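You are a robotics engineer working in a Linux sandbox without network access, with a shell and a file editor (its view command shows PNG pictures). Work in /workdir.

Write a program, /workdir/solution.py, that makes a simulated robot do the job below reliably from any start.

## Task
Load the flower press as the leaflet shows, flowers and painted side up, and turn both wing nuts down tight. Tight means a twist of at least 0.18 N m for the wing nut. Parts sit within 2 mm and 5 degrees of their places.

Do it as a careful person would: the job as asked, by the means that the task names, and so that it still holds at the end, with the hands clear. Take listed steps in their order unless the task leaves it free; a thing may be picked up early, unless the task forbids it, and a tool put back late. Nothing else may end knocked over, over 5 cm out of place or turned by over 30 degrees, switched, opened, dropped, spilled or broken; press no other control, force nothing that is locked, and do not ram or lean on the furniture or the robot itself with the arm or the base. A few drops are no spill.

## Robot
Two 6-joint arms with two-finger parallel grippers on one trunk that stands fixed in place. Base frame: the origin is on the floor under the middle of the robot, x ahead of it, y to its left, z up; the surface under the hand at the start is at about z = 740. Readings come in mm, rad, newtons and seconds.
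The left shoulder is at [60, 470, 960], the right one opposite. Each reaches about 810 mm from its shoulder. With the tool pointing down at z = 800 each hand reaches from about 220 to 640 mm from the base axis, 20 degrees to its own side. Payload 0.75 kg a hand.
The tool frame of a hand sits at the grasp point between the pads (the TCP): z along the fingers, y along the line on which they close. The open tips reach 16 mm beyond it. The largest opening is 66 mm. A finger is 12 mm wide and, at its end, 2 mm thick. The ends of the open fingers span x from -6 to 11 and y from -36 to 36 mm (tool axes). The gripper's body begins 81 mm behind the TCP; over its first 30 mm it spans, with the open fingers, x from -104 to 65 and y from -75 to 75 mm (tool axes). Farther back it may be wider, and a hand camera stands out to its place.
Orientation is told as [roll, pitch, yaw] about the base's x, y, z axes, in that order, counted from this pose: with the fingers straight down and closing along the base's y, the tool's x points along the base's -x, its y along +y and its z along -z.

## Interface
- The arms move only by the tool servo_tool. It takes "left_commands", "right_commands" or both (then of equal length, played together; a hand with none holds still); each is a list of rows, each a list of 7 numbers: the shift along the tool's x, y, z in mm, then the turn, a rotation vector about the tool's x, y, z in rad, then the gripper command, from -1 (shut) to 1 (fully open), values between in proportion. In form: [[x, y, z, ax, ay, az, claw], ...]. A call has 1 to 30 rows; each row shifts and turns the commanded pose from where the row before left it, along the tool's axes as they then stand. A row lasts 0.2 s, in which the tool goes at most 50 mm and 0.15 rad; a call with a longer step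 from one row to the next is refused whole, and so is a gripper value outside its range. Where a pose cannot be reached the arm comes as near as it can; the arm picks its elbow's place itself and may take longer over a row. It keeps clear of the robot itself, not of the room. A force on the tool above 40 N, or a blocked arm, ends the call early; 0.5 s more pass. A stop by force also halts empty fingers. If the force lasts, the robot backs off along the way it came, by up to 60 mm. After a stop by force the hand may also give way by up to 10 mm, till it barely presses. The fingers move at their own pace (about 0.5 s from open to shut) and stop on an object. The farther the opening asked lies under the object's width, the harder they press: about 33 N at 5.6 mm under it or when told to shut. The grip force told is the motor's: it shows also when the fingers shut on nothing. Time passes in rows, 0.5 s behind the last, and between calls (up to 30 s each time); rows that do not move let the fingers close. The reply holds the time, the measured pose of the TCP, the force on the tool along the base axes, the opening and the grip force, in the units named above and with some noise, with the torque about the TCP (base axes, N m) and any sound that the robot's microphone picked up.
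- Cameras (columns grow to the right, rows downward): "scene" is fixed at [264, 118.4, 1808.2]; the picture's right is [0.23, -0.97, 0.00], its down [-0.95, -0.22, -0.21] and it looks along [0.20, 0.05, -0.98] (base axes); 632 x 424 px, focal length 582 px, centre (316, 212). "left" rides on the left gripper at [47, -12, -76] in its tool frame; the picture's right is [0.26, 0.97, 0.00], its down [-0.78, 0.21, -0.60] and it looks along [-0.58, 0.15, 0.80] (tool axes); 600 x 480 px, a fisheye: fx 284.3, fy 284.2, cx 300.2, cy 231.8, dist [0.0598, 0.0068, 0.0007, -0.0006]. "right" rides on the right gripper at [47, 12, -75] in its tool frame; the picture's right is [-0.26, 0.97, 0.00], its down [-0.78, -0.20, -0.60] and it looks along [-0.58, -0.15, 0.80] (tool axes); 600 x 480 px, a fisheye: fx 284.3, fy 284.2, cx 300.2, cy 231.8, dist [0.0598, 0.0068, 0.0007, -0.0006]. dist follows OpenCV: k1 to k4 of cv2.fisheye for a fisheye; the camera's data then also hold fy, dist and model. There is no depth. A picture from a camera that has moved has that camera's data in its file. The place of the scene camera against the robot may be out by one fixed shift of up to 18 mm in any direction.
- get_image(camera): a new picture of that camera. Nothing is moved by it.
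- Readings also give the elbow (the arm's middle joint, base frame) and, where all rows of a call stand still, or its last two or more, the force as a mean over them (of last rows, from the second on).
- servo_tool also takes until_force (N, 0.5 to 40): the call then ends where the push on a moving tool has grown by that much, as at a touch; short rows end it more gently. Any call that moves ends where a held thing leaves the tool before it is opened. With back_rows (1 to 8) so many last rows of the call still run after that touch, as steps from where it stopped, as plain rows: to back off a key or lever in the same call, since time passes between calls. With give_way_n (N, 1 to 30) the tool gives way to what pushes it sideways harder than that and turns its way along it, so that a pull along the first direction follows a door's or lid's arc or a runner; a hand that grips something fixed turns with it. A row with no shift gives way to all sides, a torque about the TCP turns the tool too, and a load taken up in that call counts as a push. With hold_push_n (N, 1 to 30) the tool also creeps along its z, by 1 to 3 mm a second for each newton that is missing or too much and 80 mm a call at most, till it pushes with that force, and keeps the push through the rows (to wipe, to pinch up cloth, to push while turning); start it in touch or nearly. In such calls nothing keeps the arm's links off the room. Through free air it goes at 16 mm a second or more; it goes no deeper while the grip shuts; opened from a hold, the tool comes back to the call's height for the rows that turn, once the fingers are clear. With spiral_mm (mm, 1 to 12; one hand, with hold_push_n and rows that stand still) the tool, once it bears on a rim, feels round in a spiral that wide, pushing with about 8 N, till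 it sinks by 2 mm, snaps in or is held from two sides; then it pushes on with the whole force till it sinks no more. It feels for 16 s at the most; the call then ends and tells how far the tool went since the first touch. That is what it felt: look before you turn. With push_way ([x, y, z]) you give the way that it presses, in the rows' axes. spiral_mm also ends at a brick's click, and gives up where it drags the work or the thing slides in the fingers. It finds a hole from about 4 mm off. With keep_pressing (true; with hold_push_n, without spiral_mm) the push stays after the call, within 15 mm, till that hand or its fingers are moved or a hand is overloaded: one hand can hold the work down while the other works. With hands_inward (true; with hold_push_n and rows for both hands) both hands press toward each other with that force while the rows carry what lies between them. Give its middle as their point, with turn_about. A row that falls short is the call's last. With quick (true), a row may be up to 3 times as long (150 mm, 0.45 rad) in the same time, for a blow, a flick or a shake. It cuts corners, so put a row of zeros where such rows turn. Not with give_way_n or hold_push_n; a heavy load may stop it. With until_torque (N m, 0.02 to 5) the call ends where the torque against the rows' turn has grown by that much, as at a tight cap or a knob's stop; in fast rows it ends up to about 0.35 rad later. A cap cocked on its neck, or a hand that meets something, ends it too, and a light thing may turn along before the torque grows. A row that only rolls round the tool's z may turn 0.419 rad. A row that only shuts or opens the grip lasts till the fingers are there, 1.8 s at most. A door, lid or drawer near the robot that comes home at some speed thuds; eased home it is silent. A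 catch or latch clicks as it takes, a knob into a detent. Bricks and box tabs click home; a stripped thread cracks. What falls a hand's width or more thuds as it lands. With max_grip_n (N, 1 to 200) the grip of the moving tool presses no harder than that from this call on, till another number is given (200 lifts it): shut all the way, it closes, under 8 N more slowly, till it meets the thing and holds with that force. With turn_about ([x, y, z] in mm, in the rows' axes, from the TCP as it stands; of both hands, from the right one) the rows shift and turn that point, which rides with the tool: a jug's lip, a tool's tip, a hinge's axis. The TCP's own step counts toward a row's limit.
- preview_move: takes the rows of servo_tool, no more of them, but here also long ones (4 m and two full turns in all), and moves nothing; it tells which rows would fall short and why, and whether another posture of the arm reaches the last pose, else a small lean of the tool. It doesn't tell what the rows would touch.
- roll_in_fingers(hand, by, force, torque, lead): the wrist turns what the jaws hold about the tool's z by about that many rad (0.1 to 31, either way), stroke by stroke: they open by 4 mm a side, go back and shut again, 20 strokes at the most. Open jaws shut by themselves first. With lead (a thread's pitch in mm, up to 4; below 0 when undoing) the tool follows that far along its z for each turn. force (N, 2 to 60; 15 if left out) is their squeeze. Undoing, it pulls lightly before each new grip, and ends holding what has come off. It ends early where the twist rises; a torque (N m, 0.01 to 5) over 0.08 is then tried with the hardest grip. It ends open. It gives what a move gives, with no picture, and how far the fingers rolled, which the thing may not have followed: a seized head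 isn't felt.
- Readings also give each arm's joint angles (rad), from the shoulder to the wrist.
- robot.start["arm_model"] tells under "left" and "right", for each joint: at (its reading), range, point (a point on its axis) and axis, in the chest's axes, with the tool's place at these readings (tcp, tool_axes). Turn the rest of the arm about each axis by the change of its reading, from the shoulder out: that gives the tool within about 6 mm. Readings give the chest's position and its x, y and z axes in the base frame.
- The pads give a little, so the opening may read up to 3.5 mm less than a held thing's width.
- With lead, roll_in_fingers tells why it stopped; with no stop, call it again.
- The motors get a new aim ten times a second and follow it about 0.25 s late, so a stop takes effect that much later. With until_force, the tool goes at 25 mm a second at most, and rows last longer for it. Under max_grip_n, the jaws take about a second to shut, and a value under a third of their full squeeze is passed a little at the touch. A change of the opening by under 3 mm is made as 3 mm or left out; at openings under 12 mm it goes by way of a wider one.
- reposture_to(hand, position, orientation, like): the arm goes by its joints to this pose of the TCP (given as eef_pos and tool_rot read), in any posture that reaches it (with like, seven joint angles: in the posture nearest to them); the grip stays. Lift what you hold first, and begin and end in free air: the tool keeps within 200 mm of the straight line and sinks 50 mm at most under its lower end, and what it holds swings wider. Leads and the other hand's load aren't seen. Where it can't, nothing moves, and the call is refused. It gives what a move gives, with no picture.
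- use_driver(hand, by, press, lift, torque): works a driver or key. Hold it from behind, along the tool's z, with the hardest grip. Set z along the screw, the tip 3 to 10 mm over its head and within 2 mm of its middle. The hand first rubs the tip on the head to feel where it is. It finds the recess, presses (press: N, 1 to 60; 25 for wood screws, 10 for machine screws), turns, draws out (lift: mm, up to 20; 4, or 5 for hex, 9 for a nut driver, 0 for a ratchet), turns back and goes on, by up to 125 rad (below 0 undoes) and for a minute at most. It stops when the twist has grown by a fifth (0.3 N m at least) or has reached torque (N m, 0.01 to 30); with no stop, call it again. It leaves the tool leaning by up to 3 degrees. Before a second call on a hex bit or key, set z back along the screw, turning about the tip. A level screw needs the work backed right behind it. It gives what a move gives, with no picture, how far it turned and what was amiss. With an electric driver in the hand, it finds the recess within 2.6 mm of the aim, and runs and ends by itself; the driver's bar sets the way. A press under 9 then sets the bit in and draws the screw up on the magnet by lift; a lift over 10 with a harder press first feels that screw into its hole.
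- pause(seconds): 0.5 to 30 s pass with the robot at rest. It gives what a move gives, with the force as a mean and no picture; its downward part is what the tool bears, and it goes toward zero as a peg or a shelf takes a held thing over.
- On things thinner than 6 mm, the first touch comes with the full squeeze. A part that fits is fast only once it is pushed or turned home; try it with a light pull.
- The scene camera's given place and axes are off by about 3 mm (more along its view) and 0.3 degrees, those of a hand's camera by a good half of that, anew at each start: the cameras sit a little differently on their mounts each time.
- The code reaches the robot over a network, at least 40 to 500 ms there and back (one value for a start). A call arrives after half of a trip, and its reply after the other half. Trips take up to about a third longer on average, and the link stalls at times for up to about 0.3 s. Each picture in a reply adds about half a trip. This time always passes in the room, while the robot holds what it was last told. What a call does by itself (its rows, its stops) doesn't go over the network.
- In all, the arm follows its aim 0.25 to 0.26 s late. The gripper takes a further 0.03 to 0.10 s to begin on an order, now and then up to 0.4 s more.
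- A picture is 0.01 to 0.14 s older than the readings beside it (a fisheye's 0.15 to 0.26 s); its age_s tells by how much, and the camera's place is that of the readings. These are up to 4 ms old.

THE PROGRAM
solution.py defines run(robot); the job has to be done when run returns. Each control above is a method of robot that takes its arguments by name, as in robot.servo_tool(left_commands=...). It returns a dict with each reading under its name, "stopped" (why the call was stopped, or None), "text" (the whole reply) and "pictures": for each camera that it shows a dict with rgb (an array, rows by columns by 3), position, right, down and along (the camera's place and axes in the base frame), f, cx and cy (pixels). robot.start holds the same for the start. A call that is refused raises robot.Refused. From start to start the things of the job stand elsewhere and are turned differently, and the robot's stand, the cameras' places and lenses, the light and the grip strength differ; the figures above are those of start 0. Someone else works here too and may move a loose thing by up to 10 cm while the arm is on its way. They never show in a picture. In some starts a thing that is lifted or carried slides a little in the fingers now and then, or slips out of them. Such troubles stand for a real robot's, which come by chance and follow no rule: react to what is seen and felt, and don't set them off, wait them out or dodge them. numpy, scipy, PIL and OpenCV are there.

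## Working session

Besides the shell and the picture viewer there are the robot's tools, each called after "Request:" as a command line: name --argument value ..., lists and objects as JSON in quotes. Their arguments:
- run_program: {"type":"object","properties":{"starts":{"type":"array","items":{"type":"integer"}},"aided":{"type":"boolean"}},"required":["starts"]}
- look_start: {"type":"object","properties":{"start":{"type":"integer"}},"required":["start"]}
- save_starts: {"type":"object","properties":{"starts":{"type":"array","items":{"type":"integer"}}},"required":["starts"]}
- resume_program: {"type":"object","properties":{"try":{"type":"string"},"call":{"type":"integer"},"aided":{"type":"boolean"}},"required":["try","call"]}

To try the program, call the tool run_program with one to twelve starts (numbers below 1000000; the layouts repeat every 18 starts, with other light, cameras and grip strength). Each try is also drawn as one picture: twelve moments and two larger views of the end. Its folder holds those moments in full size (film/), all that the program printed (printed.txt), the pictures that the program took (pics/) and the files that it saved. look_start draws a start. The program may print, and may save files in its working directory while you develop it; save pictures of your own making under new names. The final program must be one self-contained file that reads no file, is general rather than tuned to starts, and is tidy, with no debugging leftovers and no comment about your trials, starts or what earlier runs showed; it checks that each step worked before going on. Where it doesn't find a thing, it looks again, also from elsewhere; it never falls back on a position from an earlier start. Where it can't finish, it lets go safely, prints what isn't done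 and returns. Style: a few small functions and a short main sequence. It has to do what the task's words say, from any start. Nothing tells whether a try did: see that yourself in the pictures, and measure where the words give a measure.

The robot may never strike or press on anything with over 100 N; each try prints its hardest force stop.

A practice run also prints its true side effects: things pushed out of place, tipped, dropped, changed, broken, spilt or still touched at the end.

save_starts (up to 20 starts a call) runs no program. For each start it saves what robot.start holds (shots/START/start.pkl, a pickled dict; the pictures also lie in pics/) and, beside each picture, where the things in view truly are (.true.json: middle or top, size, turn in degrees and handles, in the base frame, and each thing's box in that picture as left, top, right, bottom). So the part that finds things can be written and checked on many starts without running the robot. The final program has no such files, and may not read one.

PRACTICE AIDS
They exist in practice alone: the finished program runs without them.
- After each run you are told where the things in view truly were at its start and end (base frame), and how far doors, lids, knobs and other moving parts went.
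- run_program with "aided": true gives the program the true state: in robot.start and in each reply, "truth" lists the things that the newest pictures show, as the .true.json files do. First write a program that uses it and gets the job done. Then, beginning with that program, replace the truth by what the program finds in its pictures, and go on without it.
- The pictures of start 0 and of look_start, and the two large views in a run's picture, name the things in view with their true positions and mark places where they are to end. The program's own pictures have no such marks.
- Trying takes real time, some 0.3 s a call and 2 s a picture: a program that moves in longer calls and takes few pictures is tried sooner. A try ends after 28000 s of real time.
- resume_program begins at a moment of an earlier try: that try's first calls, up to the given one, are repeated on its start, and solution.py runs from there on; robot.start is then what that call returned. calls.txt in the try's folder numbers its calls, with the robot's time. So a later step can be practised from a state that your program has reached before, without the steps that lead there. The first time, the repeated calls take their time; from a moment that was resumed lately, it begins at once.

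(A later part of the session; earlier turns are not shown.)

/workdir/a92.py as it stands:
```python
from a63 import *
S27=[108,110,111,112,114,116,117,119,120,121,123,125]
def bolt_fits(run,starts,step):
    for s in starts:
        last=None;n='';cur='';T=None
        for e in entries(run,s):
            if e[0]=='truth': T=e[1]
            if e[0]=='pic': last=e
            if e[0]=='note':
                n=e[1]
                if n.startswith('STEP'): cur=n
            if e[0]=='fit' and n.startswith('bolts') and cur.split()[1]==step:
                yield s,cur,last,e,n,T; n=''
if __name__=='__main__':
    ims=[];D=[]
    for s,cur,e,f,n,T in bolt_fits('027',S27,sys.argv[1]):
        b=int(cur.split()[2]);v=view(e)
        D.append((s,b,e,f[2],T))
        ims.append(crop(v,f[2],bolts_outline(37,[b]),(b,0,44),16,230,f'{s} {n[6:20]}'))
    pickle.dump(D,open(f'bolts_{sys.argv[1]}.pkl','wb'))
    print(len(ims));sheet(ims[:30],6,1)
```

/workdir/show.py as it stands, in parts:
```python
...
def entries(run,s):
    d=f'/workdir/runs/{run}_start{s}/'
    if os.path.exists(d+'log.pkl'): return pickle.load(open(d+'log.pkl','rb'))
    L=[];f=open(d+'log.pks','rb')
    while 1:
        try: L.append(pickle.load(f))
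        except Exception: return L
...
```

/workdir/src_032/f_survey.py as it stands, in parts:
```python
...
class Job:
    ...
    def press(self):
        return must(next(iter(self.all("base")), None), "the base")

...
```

```bash
cd /workdir; python - <<'E'
from a92 import *
for e in entries('032',160):
    if e[0]=='truth' and e[1] and 655<=e[2]<=730:
        print(e[2],[(t['name'][:9],t['centre'],t['yaw']) for t in e[1] if any(k in t['name'] for k in('base','wing'))])
E
python - <<'E'
from a92 import *
for e in entries('032',155):
    if e[0]=='truth' and e[1] and e[2]>900:
        for t in e[1]: print(t)
        break
E
```

```text
656 [('press bas', [274.0, 2.0, 771.0], 91.0), ('wing nut', [288.0, 221.0, 749.0], 0.0), ('wing nut', [275.0, -68.0, 807.0], -169.0)]
658 [('press bas', [274.0, 2.0, 771.0], 91.0), ('wing nut', [288.0, 221.0, 749.0], 0.0), ('wing nut', [275.0, -68.0, 807.0], -169.0)]
663 [('press bas', [274.0, 2.0, 771.0], 91.0), ('wing nut', [288.0, 221.0, 749.0], 0.0), ('wing nut', [275.0, -68.0, 807.0], -169.0)]
665 [('press bas', [274.0, 2.0, 771.0], 91.0), ('wing nut', [288.0, 221.0, 749.0], 0.0), ('wing nut', [275.0, -68.0, 807.0], -169.0)]
671 [('press bas', [274.0, 2.0, 771.0], 91.0), ('wing nut', [287.0, 220.0, 779.0], 0.0), ('wing nut', [275.0, -68.0, 807.0], -169.0)]
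675 [('press bas', [274.0, 2.0, 771.0], 91.0), ('wing nut', [271.0, 70.0, 857.0], 163.0), ('wing nut', [275.0, -68.0, 807.0], -169.0)]
678 [('press bas', [274.0, 2.0, 771.0], 91.0), ('wing nut', [273.0, 73.0, 820.0], 162.0), ('wing nut', [275.0, -68.0, 807.0], -169.0)]
684 [('press bas', [274.0, 2.0, 771.0], 91.0), ('wing nut', [272.0, 72.0, 807.0], 162.0), ('wing nut', [275.0, -68.0, 807.0], -169.0)]
686 [('press bas', [274.0, 2.0, 771.0], 91.0), ('wing nut', [272.0, 72.0, 807.0], 162.0), ('wing nut', [275.0, -68.0, 807.0], -169.0)]
688 [('press bas', [274.0, 2.0, 771.0], 91.0), ('wing nut', [272.0, 72.0, 807.0], 162.0), ('wing nut', [275.0, -68.0, 807.0], -169.0)]
697 [('press bas', [251.0, 157.0, 771.0], 53.0), ('wing nut', [293.0, 213.0, 807.0], 0.0), ('wing nut', [209.0, 101.0, 807.0], 154.0)]
699 [('press bas', [251.0, 157.0, 771.0], 53.0), ('wing nut', [293.0, 213.0, 807.0], 0.0), ('wing nut', [209.0, 101.0, 807.0], 154.0)]
701 [('press bas', [251.0, 157.0, 771.0], 53.0), ('wing nut', [293.0, 213.0, 807.0], 0.0), ('wing nut', [209.0, 101.0, 807.0], 154.0)]
703 [('press bas', [251.0, 157.0, 771.0], 53.0), ('wing nut', [293.0, 213.0, 807.0], 0.0), ('wing nut', [209.0, 101.0, 807.0], 154.0)]
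705 [('press bas', [251.0, 157.0, 771.0], 53.0), ('wing nut', [293.0, 213.0, 807.0], 0.0), ('wing nut', [209.0, 101.0, 807.0], 154.0)]
707 [('press bas', [251.0, 157.0, 771.0], 53.0), ('wing nut', [293.0, 213.0, 807.0], 0.0), ('wing nut', [209.0, 101.0, 807.0], 154.0)]
709 [('press bas', [251.0, 157.0, 771.0], 53.0), ('wing nut', [293.0, 213.0, 807.0], 0.0), ('wing nut', [209.0, 101.0, 807.0], 154.0)]
713 [('press bas', [251.0, 157.0, 771.0], 53.0), ('wing nut', [293.0, 213.0, 807.0], 0.0), ('wing nut', [209.0, 101.0, 807.0], 154.0)]
715 [('press bas', [251.0, 157.0, 771.0], 53.0), ('wing nut', [293.0, 213.0, 807.0], 0.0), ('wing nut', [209.0, 101.0, 807.0], 154.0)]
717 [('press bas', [251.0, 157.0, 771.0], 53.0), ('wing nut', [293.0, 213.0, 807.0], 0.0), ('wing nut', [209.0, 101.0, 807.0], 154.0)]
719 [('press bas', [251.0, 157.0, 771.0], 53.0), ('wing nut', [293.0, 213.0, 807.0], 0.0), ('wing nut', [209.0, 101.0, 807.0], 154.0)]
721 [('press bas', [251.0, 157.0, 771.0], 53.0), ('wing nut', [293.0, 213.0, 807.0], 0.0), ('wing nut', [209.0, 101.0, 807.0], 154.0)]
723 [('press bas', [251.0, 157.0, 771.0], 53.0), ('wing nut', [293.0, 213.0, 807.0], 0.0), ('wing nut', [209.0, 101.0, 807.0], 154.0)]
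725 [('press bas', [251.0, 157.0, 771.0], 53.0), ('wing nut', [293.0, 213.0, 807.0], 0.0), ('wing nut', [209.0, 101.0, 807.0], 154.0)]
730 [('press bas', [251.0, 157.0, 771.0], 53.0), ('wing nut', [293.0, 213.0, 807.0], 0.0), ('wing nut', [209.0, 101.0, 807.0], 154.0)]
{'name': 'press base', 'centre': [271.0, 0.0, 771.0], 'size': [170.0, 54.0, 62.0], 'yaw': -90.0, 'tilt': 0, 'foot_top_z': [740.0, 802.0]}
{'name': 'cardboard pad', 'centre': [270.0, 0.0, 777.0], 'size': [170.0, 54.0, 4.0], 'yaw': -90.0, 'tilt': 0, 'foot_top_z': [775.0, 779.0]}
{'name': 'daisy blotter', 'centre': [271.0, -1.0, 759.0], 'size': [170.0, 54.0, 3.0], 'yaw': 90.0, 'tilt': 0, 'foot_top_z': [758.0, 761.0]}
{'name': 'cardboard pad', 'centre': [270.0, -1.0, 763.0], 'size': [170.0, 54.0, 4.0], 'yaw': 90.0, 'tilt': 0, 'foot_top_z': [761.0, 765.0]}
{'name': 'violet blotter', 'centre': [272.0, 0.0, 766.0], 'size': [170.0, 54.0, 3.0], 'yaw': -90.0, 'tilt': 0, 'foot_top_z': [765.0, 768.0]}
{'name': 'cardboard pad', 'centre': [272.0, 1.0, 756.0], 'size': [170.0, 54.0, 4.0], 'yaw': -90.0, 'tilt': 0, 'foot_top_z': [754.0, 758.0]}
{'name': 'fern blotter', 'centre': [271.0, 0.0, 773.0], 'size': [170.0, 54.0, 3.0], 'yaw': 90.0, 'tilt': 0, 'foot_top_z': [772.0, 775.0]}
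{'name': 'cardboard pad', 'centre': [272.0, 0.0, 770.0], 'size': [170.0, 54.0, 4.0], 'yaw': -90.0, 'tilt': 0, 'foot_top_z': [768.0, 772.0]}
{'name': 'painted board', 'centre': [271.0, -1.0, 785.0], 'size': [170.0, 54.0, 12.0], 'yaw': 90.0, 'tilt': 0, 'foot_top_z': [779.0, 791.0]}
{'name': 'washer', 'centre': [271.0, -70.0, 791.0], 'size': [18.0, 18.0, 2.0], 'yaw': 171.0, 'tilt': 0, 'foot_top_z': [790.0, 792.0]}
{'name': 'washer', 'centre': [271.0, 70.0, 791.0], 'size': [18.0, 18.0, 2.0], 'yaw': 177.0, 'tilt': 0, 'foot_top_z': [790.0, 792.0]}
{'name': 'wing nut', 'centre': [271.0, 70.0, 801.0], 'size': [34.0, 14.0, 18.0], 'yaw': -155.0, 'tilt': 0, 'foot_top_z': [792.0, 810.0]}
{'name': 'wing nut', 'centre': [270.0, -70.0, 801.0], 'size': [34.0, 14.0, 18.0], 'yaw': 52.0, 'tilt': 0, 'foot_top_z': [792.0, 810.0]}
{'name': 'washer rest', 'centre': [416.0, 67.0, 747.0], 'size': [78.0, 40.0, 14.0], 'yaw': -91.0, 'tilt': 0, 'foot_top_z': [740.0, 754.0]}
{'name': 'washer rest', 'centre': [415.0, 257.0, 747.0], 'size': [78.0, 40.0, 14.0], 'yaw': -73.0, 'tilt': 0, 'foot_top_z': [740.0, 754.0]}
{'name': 'drying rest', 'centre': [545.0, -141.0, 747.0], 'size': [330.0, 106.0, 14.0], 'yaw': -92.0, 'tilt': 0, 'foot_top_z': [740.0, 754.0]}
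```

View /workdir/runs/032_start155/film.png

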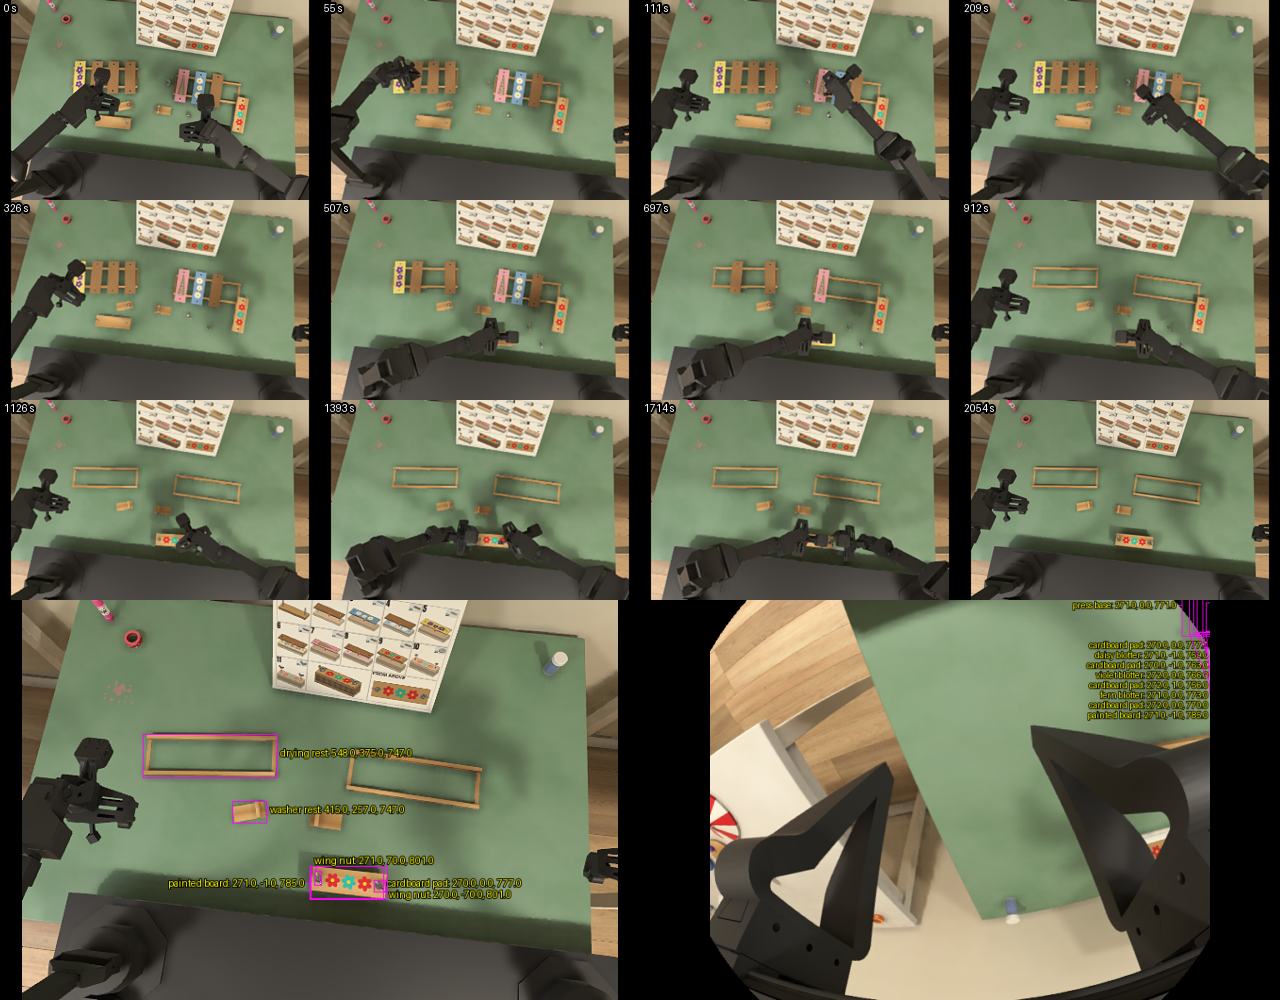

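```bash
cd /workdir
awk '/STEP tighten -70/,/STEP tighten 70/' runs/032_start159/notes.txt | grep -v "^truth\|^stopped" | cut -c1-150 | tail -32; grep -h "^SUNK nut\|^FOOT" runs/03[02]_start*/notes.txt | cut -c1-32 | tr '\n' ' '
```

```text
nut [0.6 0.3 3.9] 1.26 0.66
STROKE 7 0.0 False
nut [-0.2 -0.5  3.2] 1.24 0.71
STROKE 8 0.0 False
nut [-0.5 -0.2  2.4] 1.26 0.67
STROKE 9 0.0 False
nut [ 0.1 -0.   1.9] 1.27 0.65
STROKE 10 0.0 False
nut [-0.5 -1.   1.5] 1.29 0.57
STROKE 11 0.0 False
nut [0.2 0.7 0.8] 1.36 0.61
   roll t 2682.3 lag [25.  0.] q5 2.18 Tz 0.06 w 18.4 1.8 stopped in row 11 (right hand): the held thing left the tool; the comm 
STROKE 12 0.0 False
nut [0.6 0.5 0.1] 1.32 0.51
   roll t 2713.6 lag [26.  0.] q5 -0.83 Tz 0.14 w 19.2 4.2 stopped in row 12 (right hand): the torque grew by the amount asked; t 
   roll t 2714.6 lag [12. 18.] q5 -0.83 Tz 0.31 w 19.2 3.3  
   roll t 2715.6 lag [12. 29.] q5 -0.82 Tz 0.51 w 19.2 4.0  
   roll t 2716.5 lag [12. 45.] q5 -0.82 Tz 0.86 w 19.2 4.3  
STROKE 13 0.01 True
nut [-2.3 -0.4  0.4] 1.3 0.58
   roll t 2737.8 lag [25.  0.] q5 -0.83 Tz 0.09 w 18.6 2.2 stopped in row 12 (right hand): the torque grew by the amount asked; t 
   roll t 2740.8 lag [14. 29.] q5 -0.8 Tz 0.45 w 19.2 4.2  
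   roll t 2741.8 lag [14. 36.] q5 -0.78 Tz 0.46 w 19.4 4.8  
   roll t 2743.3 lag [14. 26.] q5 -0.75 Tz 0.51 w 20.0 9.8  
   roll t 2744.3 lag [14. 44.] q5 -0.75 Tz 0.71 w 20.0 10.3  
   roll t 2745.7 lag [15. 40.] q5 -0.73 Tz 0.68 w 20.8 9.4  
   roll t 2746.7 lag [15. 53.] q5 -0.72 Tz 0.71 w 21.2 9.8  
   roll t 2747.7 lag [15. 57.] q5 -0.7 Tz 0.89 w 21.6 11.2  
STROKE 14 0.09 True
TIGHT after 14
press [ -2.79   2.98  -0.14   0.44   1.73 -29.62] 0.75
STEP tighten 70 t 2772.2 call 1315
SUNK nut [2.05] 0.015 [-1.5, -4. FOOT [-71.88  -0.69  44.31] [([2 SUNK nut [1.92] 0.015 [1.1, -3.4 FOOT [70.36 -0.28 44.17] [([259. SUNK nut [1.61] 0.015 [-0.2, -1. FOOT [-69.96   0.35  44.78] [([2 SUNK nut [2.74] 0.015 [-2.2, 4.8 FOOT [70.67  0.8  43.1 ] [([281. SUNK nut [1.69] 0.015 [1.8, 1.1, FOOT [-70.89  -0.11  44.57] [([2 SUNK nut [1.35] 0.015 [0.2, -0.7 FOOT [70.58  0.21 45.36] [([249. SUNK nut [2.57] 0.015 [0.7, 2.4, FOOT [-71.04  -0.21  44.41] [([2 SUNK nut [1.99] 0.015 [-1.0, 2.1 FOOT [71.81  0.07 44.17] [([279. SUNK nut [2.] 0.015 [0.5, 0.6, 1 FOOT [-71.21  -0.91  44.12] [([2 SUNK nut [-0.41] 0.015 [2.4, 6.3 SUNK nut [-0.74] 0.026 [-0.7, -1 SUNK nut [-0.79] 0.036 [-5.9, -1 SUNK nut [-1.28] 0.015 [-2.2, -3 SUNK nut [-1.22] 0.026 [0.3, -0. SUNK nut [3.56] 0.015 [-0.2, 1.0 FOOT [-72.29   1.42  41.3 ] [([2 SUNK nut [-1.39] 0.015 [0.3, 1.2 SUNK nut [3.71] 0.026 [2.8, 4.3, FOOT [-66.64   3.93  39.86] [([2 SUNK nut [1.41] 0.015 [0.2, 0.7, FOOT [-69.85  -0.1   44.69] [([2 SUNK nut [1.72] 0.015 [-8.8, -23 FOOT [69.97 -0.37 44.55] [([273. SUNK nut [2.09] 0.015 [-3.4, -6. FOOT [-70.6   -0.76  43.89] [([2 SUNK nut [1.82] 0.015 [8.5, 19.8 FOOT [71.05 -1.96 50.1 ] [([284. SUNK nut [1.89] 0.015 [5.4, -10. FOOT [-70.3    1.5   43.44] [([2 SUNK nut [1.51] 0.015 [0.8, -0.6 FOOT [70.68  0.2  43.86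] [([266. SUNK nut [1.99] 0.015 [-0.2, -2. FOOT [-70.29   0.56  44.48] [([2 SUNK nut [2.24] 0.015 [5.6, 14.0 FOOT [67.19  0.37 43.96] [([266. SUNK nut [1.33] 0.015 [-6.6, 13. FOOT [-70.06  -0.18  44.31] [([2 SUNK nut [1.86] 0.015 [-1.5, 1.0 FOOT [69.96 -0.04 44.2 ] [([272. SUNK nut [1.57] 0.015 [-3.5, -7. FOOT [-70.12  -0.89  44.01] [([2 SUNK nut [1.4] 0.015 [8.7, 25.1, FOOT [70.84 -0.03 43.85] [([278. SUNK nut [1.99] 0.015 [-0.1, 0.4 FOOT [-70.54   0.17  44.51] [([2 SUNK nut [1.68] 0.015 [-2.6, 4.5 FOOT [70.07 -0.62 44.59] [([282. SUNK nut [2.63] 0.015 [-3.6, -8. FOOT [-71.19  -0.46  44.01] [([2 SUNK nut [-4.68] 0.015 [-7.6, -2 SUNK nut [1.51] 0.026 [3.7, 9.9, FOOT [70.8  -2.08 47.16] [([271. SUNK nut [1.44] 0.015 [0.2, 1.3, FOOT [-70.36  -0.12  45.02] [([2 SUNK nut [0.41] 0.015 [-6.3, -14 SUNK nut [1.61] 0.026 [-6.3, -21 FOOT [69.59  2.1  43.86] [([269. SUNK nut [2.01] 0.015 [-1.9, -3. FOOT [-71.39  -0.3   44.44] [([2 SUNK nut [0.88] 0.015 [-1.6, 2.8 SUNK nut [0.75] 0.026 [-5.0, 10. SUNK nut [1.4] 0.036 [-3.3, 6.3, FOOT [69.7  -0.39 44.85] [([279. SUNK nut [2.19] 0.015 [-0.5, -1. FOOT [-71.26   0.56  44.34] [([2 SUNK nut [1.17] 0.015 [1.0, -3.7 FOOT [70.24 -0.4  44.78] [([270. SUNK nut [2.62] 0.015 [-3.4, -7. FOOT [-69.4    0.51  44.7 ] [([2 SUNK nut [2.44] 0.015 [-1.5, -2. FOOT [70.17  0.11 43.93] [([275. SUNK nut [1.98] 0.015 [1.0, 2.6, FOOT [-70.85   0.42  43.98] [([2 SUNK nut [0.77] 0.015 [-3.4, -4. SUNK nut [1.91] 0.026 [4.1, 12.0 FOOT [72.42 -0.25 46.77] [([284. SUNK nut [1.95] 0.015 [5.8, -12. FOOT [-70.09  -0.1   43.7 ] [([2 SUNK nut [1.34] 0.015 [-6.0, 9.0 FOOT [70.51  0.29 44.39] [([272. SUNK nut [-0.48] 0.015 [1.4, -1. SUNK nut [0.31] 0.026 [-3.9, 8.3 SUNK nut [3.72] 0.036 [4.8, -12. FOOT [-68.52   1.87  41.98] [([2 SUNK nut [1.73] 0.015 [-1.6, 1.4 FOOT [70.49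  0.2  44.33] [([253. SUNK nut [1.77] 0.015 [0.4, -1.2 FOOT [-71.57  -0.96  44.56] [([2 SUNK nut [-0.13] 0.015 [-4.6, 8. SUNK nut [0.1] 0.026 [3.0, -4.7, SUNK nut [0.09] 0.036 [-0.4, 3.0 SUNK nut [1.9] 0.015 [-1.2, 4.1, FOOT [-68.69   1.3   43.27] [([2 SUNK nut [2.24] 0.015 [2.8, -3.2 FOOT [70.82  0.43 43.95] [([272. 
```

```bash
cd /workdir && wc -l src/* exp/dbg.py && cat build.sh
```

```text
   28 src/a0_const.py
   73 src/a_geom.py
  206 src/c_see.py
  203 src/d_find.py
  185 src/e_arm.py
  238 src/f_survey.py
  166 src/g_plan.py
  231 src/h_skills.py
  170 src/i_steps.py
   47 src/j_main.py
   49 exp/dbg.py
 1596 total
#!/bin/sh
cd /workdir; cat src/a_geom.py src/a0_const.py src/c_see.py src/d_find.py src/e_arm.py src/f_survey.py src/g_plan.py src/h_skills.py src/i_steps.py src/j_main.py exp/dbg.py "$@" > solution.py
```

```bash
cd /workdir && cat src/a0_const.py src/a_geom.py src/e_arm.py
```

```text
TABLE = 740.
BOLTS, BOLT_LENGTH = (-70, 70), 48
LOOSE = (20, 20, 20, .2, .2, .2)
THICKNESS = {"pad": 4, "daisy": 3, "violet": 3, "fern": 3, "board": 12, "base": 14}
MOUNT = {side: frame(Rotation.from_euler("xyz", (-36.65, 0, 90 + 14.83 * s), degrees=True).as_matrix(), (47.1, 12.55 * s, -75.75))
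         for side, s in (("left", -1), ("right", 1))}
FINGER = np.array([(7., 0, 16), (-2, 0, 16), (7, 4, 15), (-17, 0, -54), (20, 0, -60), (30, 28, -59), (-36, 41, -81)])
METAL = (.27, .14)
CONTRAST = np.array([(200, -200, 0), (65, 65, -130), (25, 25, 25)], np.float32)
WING = np.array([(5.7, 1.4), (11.3, 3.4), (17, 10.3), (16.3, 17.2), (11.6, 17.8), (8.9, 16.3), (5.3, 8.6)])
RESTING = {"pad": TABLE + 18, "daisy": TABLE + 17, "violet": TABLE + 17, "fern": TABLE + 17, "base": TABLE + 14}
BAND = np.array([3, 18, 6, 3.2, 4.5, 3.9]) * 1e-3
SOFTNESS = np.array([0, 1, .36, 1.12, .49, 1])
ERRORS = np.array([.02, .015, .015, .04, .03, .05] + [1.5] * 3 + [.004] * 3 + [2.5] * 3 + [.012] * 2)
TRUNK, CLEAR, CELL = 201., 850., 2.5
SHELL = np.array([(x * a, y * b, z) for x, y, z in ((14, 62, -60), (25, 25, -162)) for a in (1, -1) for b in (1, -1)] + [(-94, 0, -149), (56, 0, -80)])
PINCH = np.array([2.5, 0, 11])
LAYERS = ("pad", "daisy", "pad", "violet", "pad", "fern", "pad", "board")
TIGHT, STROKES = .65, 12
RIDGE = TABLE + 16
STANCES = {"nut": [shift(z=z) @ turn("y", pitch) @ turn("z", roll) @ shift(z=-9) for z, pitch, roll in
                   ((9, 0, 0), (7, 1.57, 0), (7, 1.57, .34), (7, 1.57, -.34), (5.6, 2.08, 0))],
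           "washer": [shift(z=z) @ turn("y", pitch) for z, pitch in ((2, 0), (6, 0), (16, 0), (4, .25), (10, .6), (12, .95))]}
SMALL_SLACK = {"nut": (3, 3, 1, .02, .02, .1), "washer": (3, 3, 1, .05, .05, .01)}
STACK = sum(THICKNESS[kind] for kind in LAYERS)
FORCE = {"pad": 10, "daisy": 8, "violet": 8, "fern": 8, "board": 25, "base": 200, "washer": 200, "nut": 25}
FAIR = {"pad": .6, "daisy": .6, "violet": .6, "fern": .6, "board": .6, "base": .45, "washer": .4, "nut": .4}
SHOWN = .45
from collections import Counter
from contextlib import suppress
from itertools import product

import cv2
import numpy as np
from scipy.spatial.transform import Rotation

inv = np.linalg.inv
norm = np.linalg.norm


def frame(R=np.eye(3), p=(0, 0, 0)):
    M = np.eye(4)
    M[:3, :3], M[:3, 3] = R, p
    return M


def shift(x=0, y=0, z=0):
    return frame(p=(x, y, z))


def turn(axis, angle):
    c, s = np.cos(angle), np.sin(angle)
    i, j = {"x": (1, 2), "y": (2, 0), "z": (0, 1)}[axis]
    M = np.eye(4)
    M[i, i], M[i, j], M[j, i], M[j, j] = c, -s, s, c
    return M


def twist(v):
    return frame(cv2.Rodrigues(np.array(v[3:], float))[0], v[:3])


def untwist(M):
    R = M[:3, :3]
    sine = np.array([R[2, 1] - R[1, 2], R[0, 2] - R[2, 0], R[1, 0] - R[0, 1]]) / 2
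    return np.concatenate([M[:3, 3], sine * np.arctan2(norm(sine), (np.trace(R) - 1) / 2) / (norm(sine) + 1e-18)])


def place(M, points):
    return np.asarray(points, float) @ M[:3, :3].T + M[:3, 3]


def flat(x, y, z, yaw):
    return shift(x, y, z) @ turn("z", yaw)


def heading(M):
    return np.arctan2(M[1, 0], M[0, 0])


DOWN = turn("y", np.pi)
SHOULDER = {"left": np.array([60., 470, 960]), "right": np.array([60., -470, 960])}
UPPER, BEND, FORE, HAND = 305.82, 0.19547, 300., 199.75


def forward(side, q):
    """Pose of the TCP for the six joint angles."""
    return (shift(*SHOULDER[side]) @ turn("z", q[0]) @ turn("y", q[1] + BEND) @ shift(z=UPPER)
            @ turn("y", q[2] - BEND) @ shift(z=FORE) @ turn("z", q[3]) @ turn("y", q[4])
            @ turn("z", q[5]) @ shift(z=HAND))


def inverse(side, M):
    """Joint angles for a pose of the TCP; a pose out of reach gives a straight elbow."""
    w = M[:3, 3] - HAND * M[:3, 2] - SHOULDER[side]
    elbow = np.arccos(np.clip((w @ w - UPPER ** 2 - FORE ** 2) / (2 * UPPER * FORE), -1, 1))
    waist = np.arctan2(w[1], w[0])
    lean = np.arctan2(norm(w[:2]), w[2]) - np.arctan2(FORE * np.sin(elbow), UPPER + FORE * np.cos(elbow))
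    W = (turn("z", waist) @ turn("y", lean + elbow)).T @ M
    return np.array([waist, lean - BEND, elbow + BEND, np.arctan2(W[1, 2], W[0, 2]),
                     np.arccos(np.clip(W[2, 2], -1, 1)), np.arctan2(W[2, 1], -W[2, 0])])


# ---------------------------------------------------------------- the arms

class Trouble(Exception):
    """A step did not work."""


def must(chosen, what):
    if chosen is None:
        raise Trouble(f"found no way to take {what}")
    return chosen


def sag(q):
    """How far each soft joint's aim has to lead it to bear the arm's weight."""
    def energy(q):
        return 9.4 * forward("left", q)[2, 2] + 13.3 * np.cos(q[1] + q[2]) + 18.3 * np.cos(q[1] + BEND)
    return SOFTNESS * [energy(q + 1e-3 * e) - energy(q) for e in np.eye(6)]


class Rig:
    """The robot and its newest readings."""

    def __init__(self, robot):
        self.robot, self.reply = robot, robot.start

    def call(self, control, **arguments):
        self.reply = getattr(self.robot, control)(**arguments)
        return self.reply["stopped"]


class Arm:
    """One arm, steered by its joints. Poses are true ones: the readings plus the offsets found by calibrate."""

    def __init__(self, rig, side):
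        self.rig, self.side, self.sign = rig, side, 1 if side == "left" else -1
        self.sightings, self.claw = [], 1.
        self.load = self.grasp = self.held = None
        self.band = BAND
        self.adjust(0 * ERRORS)
        self.aim = self.joints() + sag(self.joints())

    def read(self, name):
        return self.rig.reply[f"{self.side}_{name}"]

    def joints(self):
        return inverse(self.side, frame(Rotation.from_euler("xyz", self.read("tool_rot")).as_matrix(), self.read("eef_pos")) @ DOWN)

    def adjust(self, errors):
        """Sets the errors of the joints' zeros, of the camera's mount and of the arm's own mount."""
        self.errors = errors
        self.offsets, camera, stand = np.split(errors * ERRORS, [6, 12])
        self.mount = MOUNT[self.side] @ twist(camera)
        self.stand = shift(*SHOULDER[self.side]) @ twist([*stand, 0]) @ shift(*-SHOULDER[self.side])

    def tool(self, joints):
        return self.stand @ forward(self.side, joints + self.offsets)

    def solve(self, pose):
        return inverse(self.side, inv(self.stand) @ pose) - self.offsets

    def pose(self):
        return self.tool(self.joints())

    def reaches(self, pose, elbow=.33):
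        """Whether a pose lies within the joints' ranges and clear of the robot's body."""
        q = self.solve(pose)
        x, _, z = place(forward(self.side, q), SHELL).T
        return (q[1] < 1.19 and q[2] > BEND + elbow and abs(q[3]) < 2.8 and .2 < q[4] < 2.1 and abs(q[5]) < 2.9
                and np.min(x + .5 * np.maximum(z - 806, 0)) > TRUNK)

    def send(self, aims, **options):
        """Plays joint aims, one per row; tells why it was stopped, if it was."""
        poses = [forward(self.side, q) for q in [self.aim, *aims]]
        rows = [[*untwist(inv(a) @ b).tolist(), self.claw] for a, b in zip(poses, poses[1:])]
        for first in range(0, len(rows), 30):
            stopped = self.rig.call("servo_tool", **{self.side + "_commands": rows[first:first + 30]}, **options)
            if stopped or "out of reach" in self.rig.reply["text"]:
                note("stopped", self.side, stopped, [t for t in self.rig.reply["text"].split("\n") if "out of reach" in t])
                self.aim = self.joints()
                return stopped or "out of reach"
        self.aim = aims[-1]

    def move(self, goal, straight=False, pace=1., touching=False, **options):
        """Goes to a pose, leading every joint by its friction and its sag."""
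        start, end = self.joints(), self.solve(goal)
        here = self.pose()
        spin = untwist(inv(here) @ goal) * (0, 0, 0, 1, 1, 1)

        def between(t):
            if straight:
                return self.solve(shift(*t * (goal - here)[:3, 3]) @ here @ twist(t * spin))
            return start + t * (end - start)

        poses = [forward(self.side, between(t)) for t in np.linspace(0, 1, 9)]
        steps = np.array([untwist(inv(a) @ b) for a, b in zip(poses, poses[1:])])
        count = int(8 * max(norm(steps[:, :3], axis=1).max() / 32, norm(steps[:, 3:], axis=1).max() / .1) / pace) + 1
        way = [between(t) for t in np.linspace(0, 1, count + 1)]
        senses = np.clip(np.diff(way, axis=0) * count / .003, -1, 1)
        leads = [self.band * sense + sag(q) for sense, q in zip(senses, way[1:])]
        aims = [start + leads[0]] + [q + lead for q, lead in zip(way[1:], leads)]
        first = int(np.abs(aims[0] - self.aim).max() / .045) + 1
        aims = [self.aim + (aims[0] - self.aim) * k / first for k in range(1, first)] + aims
        stopped = self.send(aims + [aims[-1]] * 2 + [end + sag(end)], **options)
        if not stopped and not touching:
            error = np.clip(self.joints() - end, -.03, .03)
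            self.aim = self.aim + .3 * error
            self.band = np.clip(self.band - .25 * error * np.trunc(senses[-1]), .5 * BAND, 2 * BAND)
        record("move", self.side, start, end, self.joints(), self.band, touching, self.read("contact_force"))
        return stopped

    def settle(self, goal, within=1.5, **options):
        """Goes to a pose and corrects until the tool is within so many mm of it."""
        for _ in range(5):
            stopped = self.move(goal, **options)
            if stopped or norm(untwist(inv(goal) @ self.pose()) * (1, 1, 1, 60, 60, 60)) < within:
                return stopped

    def roll(self, aim, end, step, **options):
        """Rolls the last joint alone to an angle, in steps of that size, while the others keep to an aim."""
        angles = np.linspace(self.aim[5], end, int(abs(end - self.aim[5]) / step) + 2)
        return self.send([np.r_[aim[:5], angle] for angle in angles], **options)

    def grip(self, opening, force=200):
        """Sets the fingers and gives their opening."""
        self.claw = opening / 33 - 1
        self.send([self.aim] * (6 if opening == 0 else 3), max_grip_n=force)
        return self.read("width")

    def holds(self):
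        return self.load and self.grasp.fits(self.read("width"))

    def look(self):
        picture = self.rig.robot.get_image(camera=self.side)["pictures"][self.side]
        view = self.posed(View(picture, self.mount, self.joints(), self.read("width")))
        record("pic", self.side, "", picture, view.joints, self.read("width"), view.pose, self.mount)
        return view

    def posed(self, view):
        view.pose = self.tool(view.joints) @ self.mount
        return view

    def remember(self, view, plate):
        """Keeps the sight of a level plate for calibrate."""
        if plate.kind in RESTING:
            sight = inv(view.pose) @ plate.pose
            floor = [.15 + norm(sight[:3, 3]) / 1500] * 3 + [.001] * 3
            spread = inv(plate.information + np.diag(1 / np.square(LOOSE))) + np.diag(np.square(floor))
            self.sightings.append((plate.kind, view.joints, sight, np.linalg.cholesky(inv(spread)).T))


def calibrate(arms):
    """Finds the arms' errors with which all sights of the level plates agree."""
    plates, sights, n = [], [], len(ERRORS)
    for number, arm in enumerate(arms):
        for kind, q, sight, weight in arm.sightings:
            M = arm.tool(q) @ arm.mount @ sight
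            same = [i for i, (k, x, y, _) in enumerate(plates) if k == kind and norm(M[:2, 3] - (x, y)) < 40]
            if not same:
                plates.append((kind, *M[:2, 3], heading(M)))
            owner = same[0] if same else len(plates) - 1
            columns = np.r_[n * number + np.arange(n), n * len(arms) + 3 * owner + np.arange(3)]
            sights.append((columns, (arm, plates[owner], q, sight, weight)))

    def miss(x, arm, plate, q, sight, weight):
        arm.adjust(x[:n])
        seen = arm.tool(q) @ arm.mount @ sight
        px, py, yaw = plate[1:] + x[n:] * (30, 30, .2)
        yaw += np.pi * np.round((heading(seen) - yaw) / np.pi)
        return weight @ untwist(inv(seen) @ flat(px, py, RESTING[plate[0]], yaw))

    x = np.concatenate([arm.errors for arm in arms] + [np.zeros(3 * len(plates))])
    for tolerance in (100, 30, 10, 5, 3, 3, 3):
        normal, pull = np.eye(len(x)), x.copy()
        for columns, sight in sights:
            r = miss(x[columns], *sight)
            slopes = np.stack([miss(x[columns] + 1e-4 * e, *sight) - r for e in np.eye(n + 3)], 1) / 1e-4
            trust = 1 / (1 + r @ r / tolerance ** 2)
            normal[np.ix_(columns, columns)] += trust * slopes.T @ slopes
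            pull[columns] += trust * slopes.T @ r
        x -= np.linalg.solve(normal, pull)
    note("calibrated", len(sights), len(plates), x[:n * len(arms)].round(1), np.percentile([norm(miss(x[c], *s)) for c, s in sights], [50, 80, 100]))
    for number, arm in enumerate(arms):
        arm.adjust(x[n * number:n * number + n])
```

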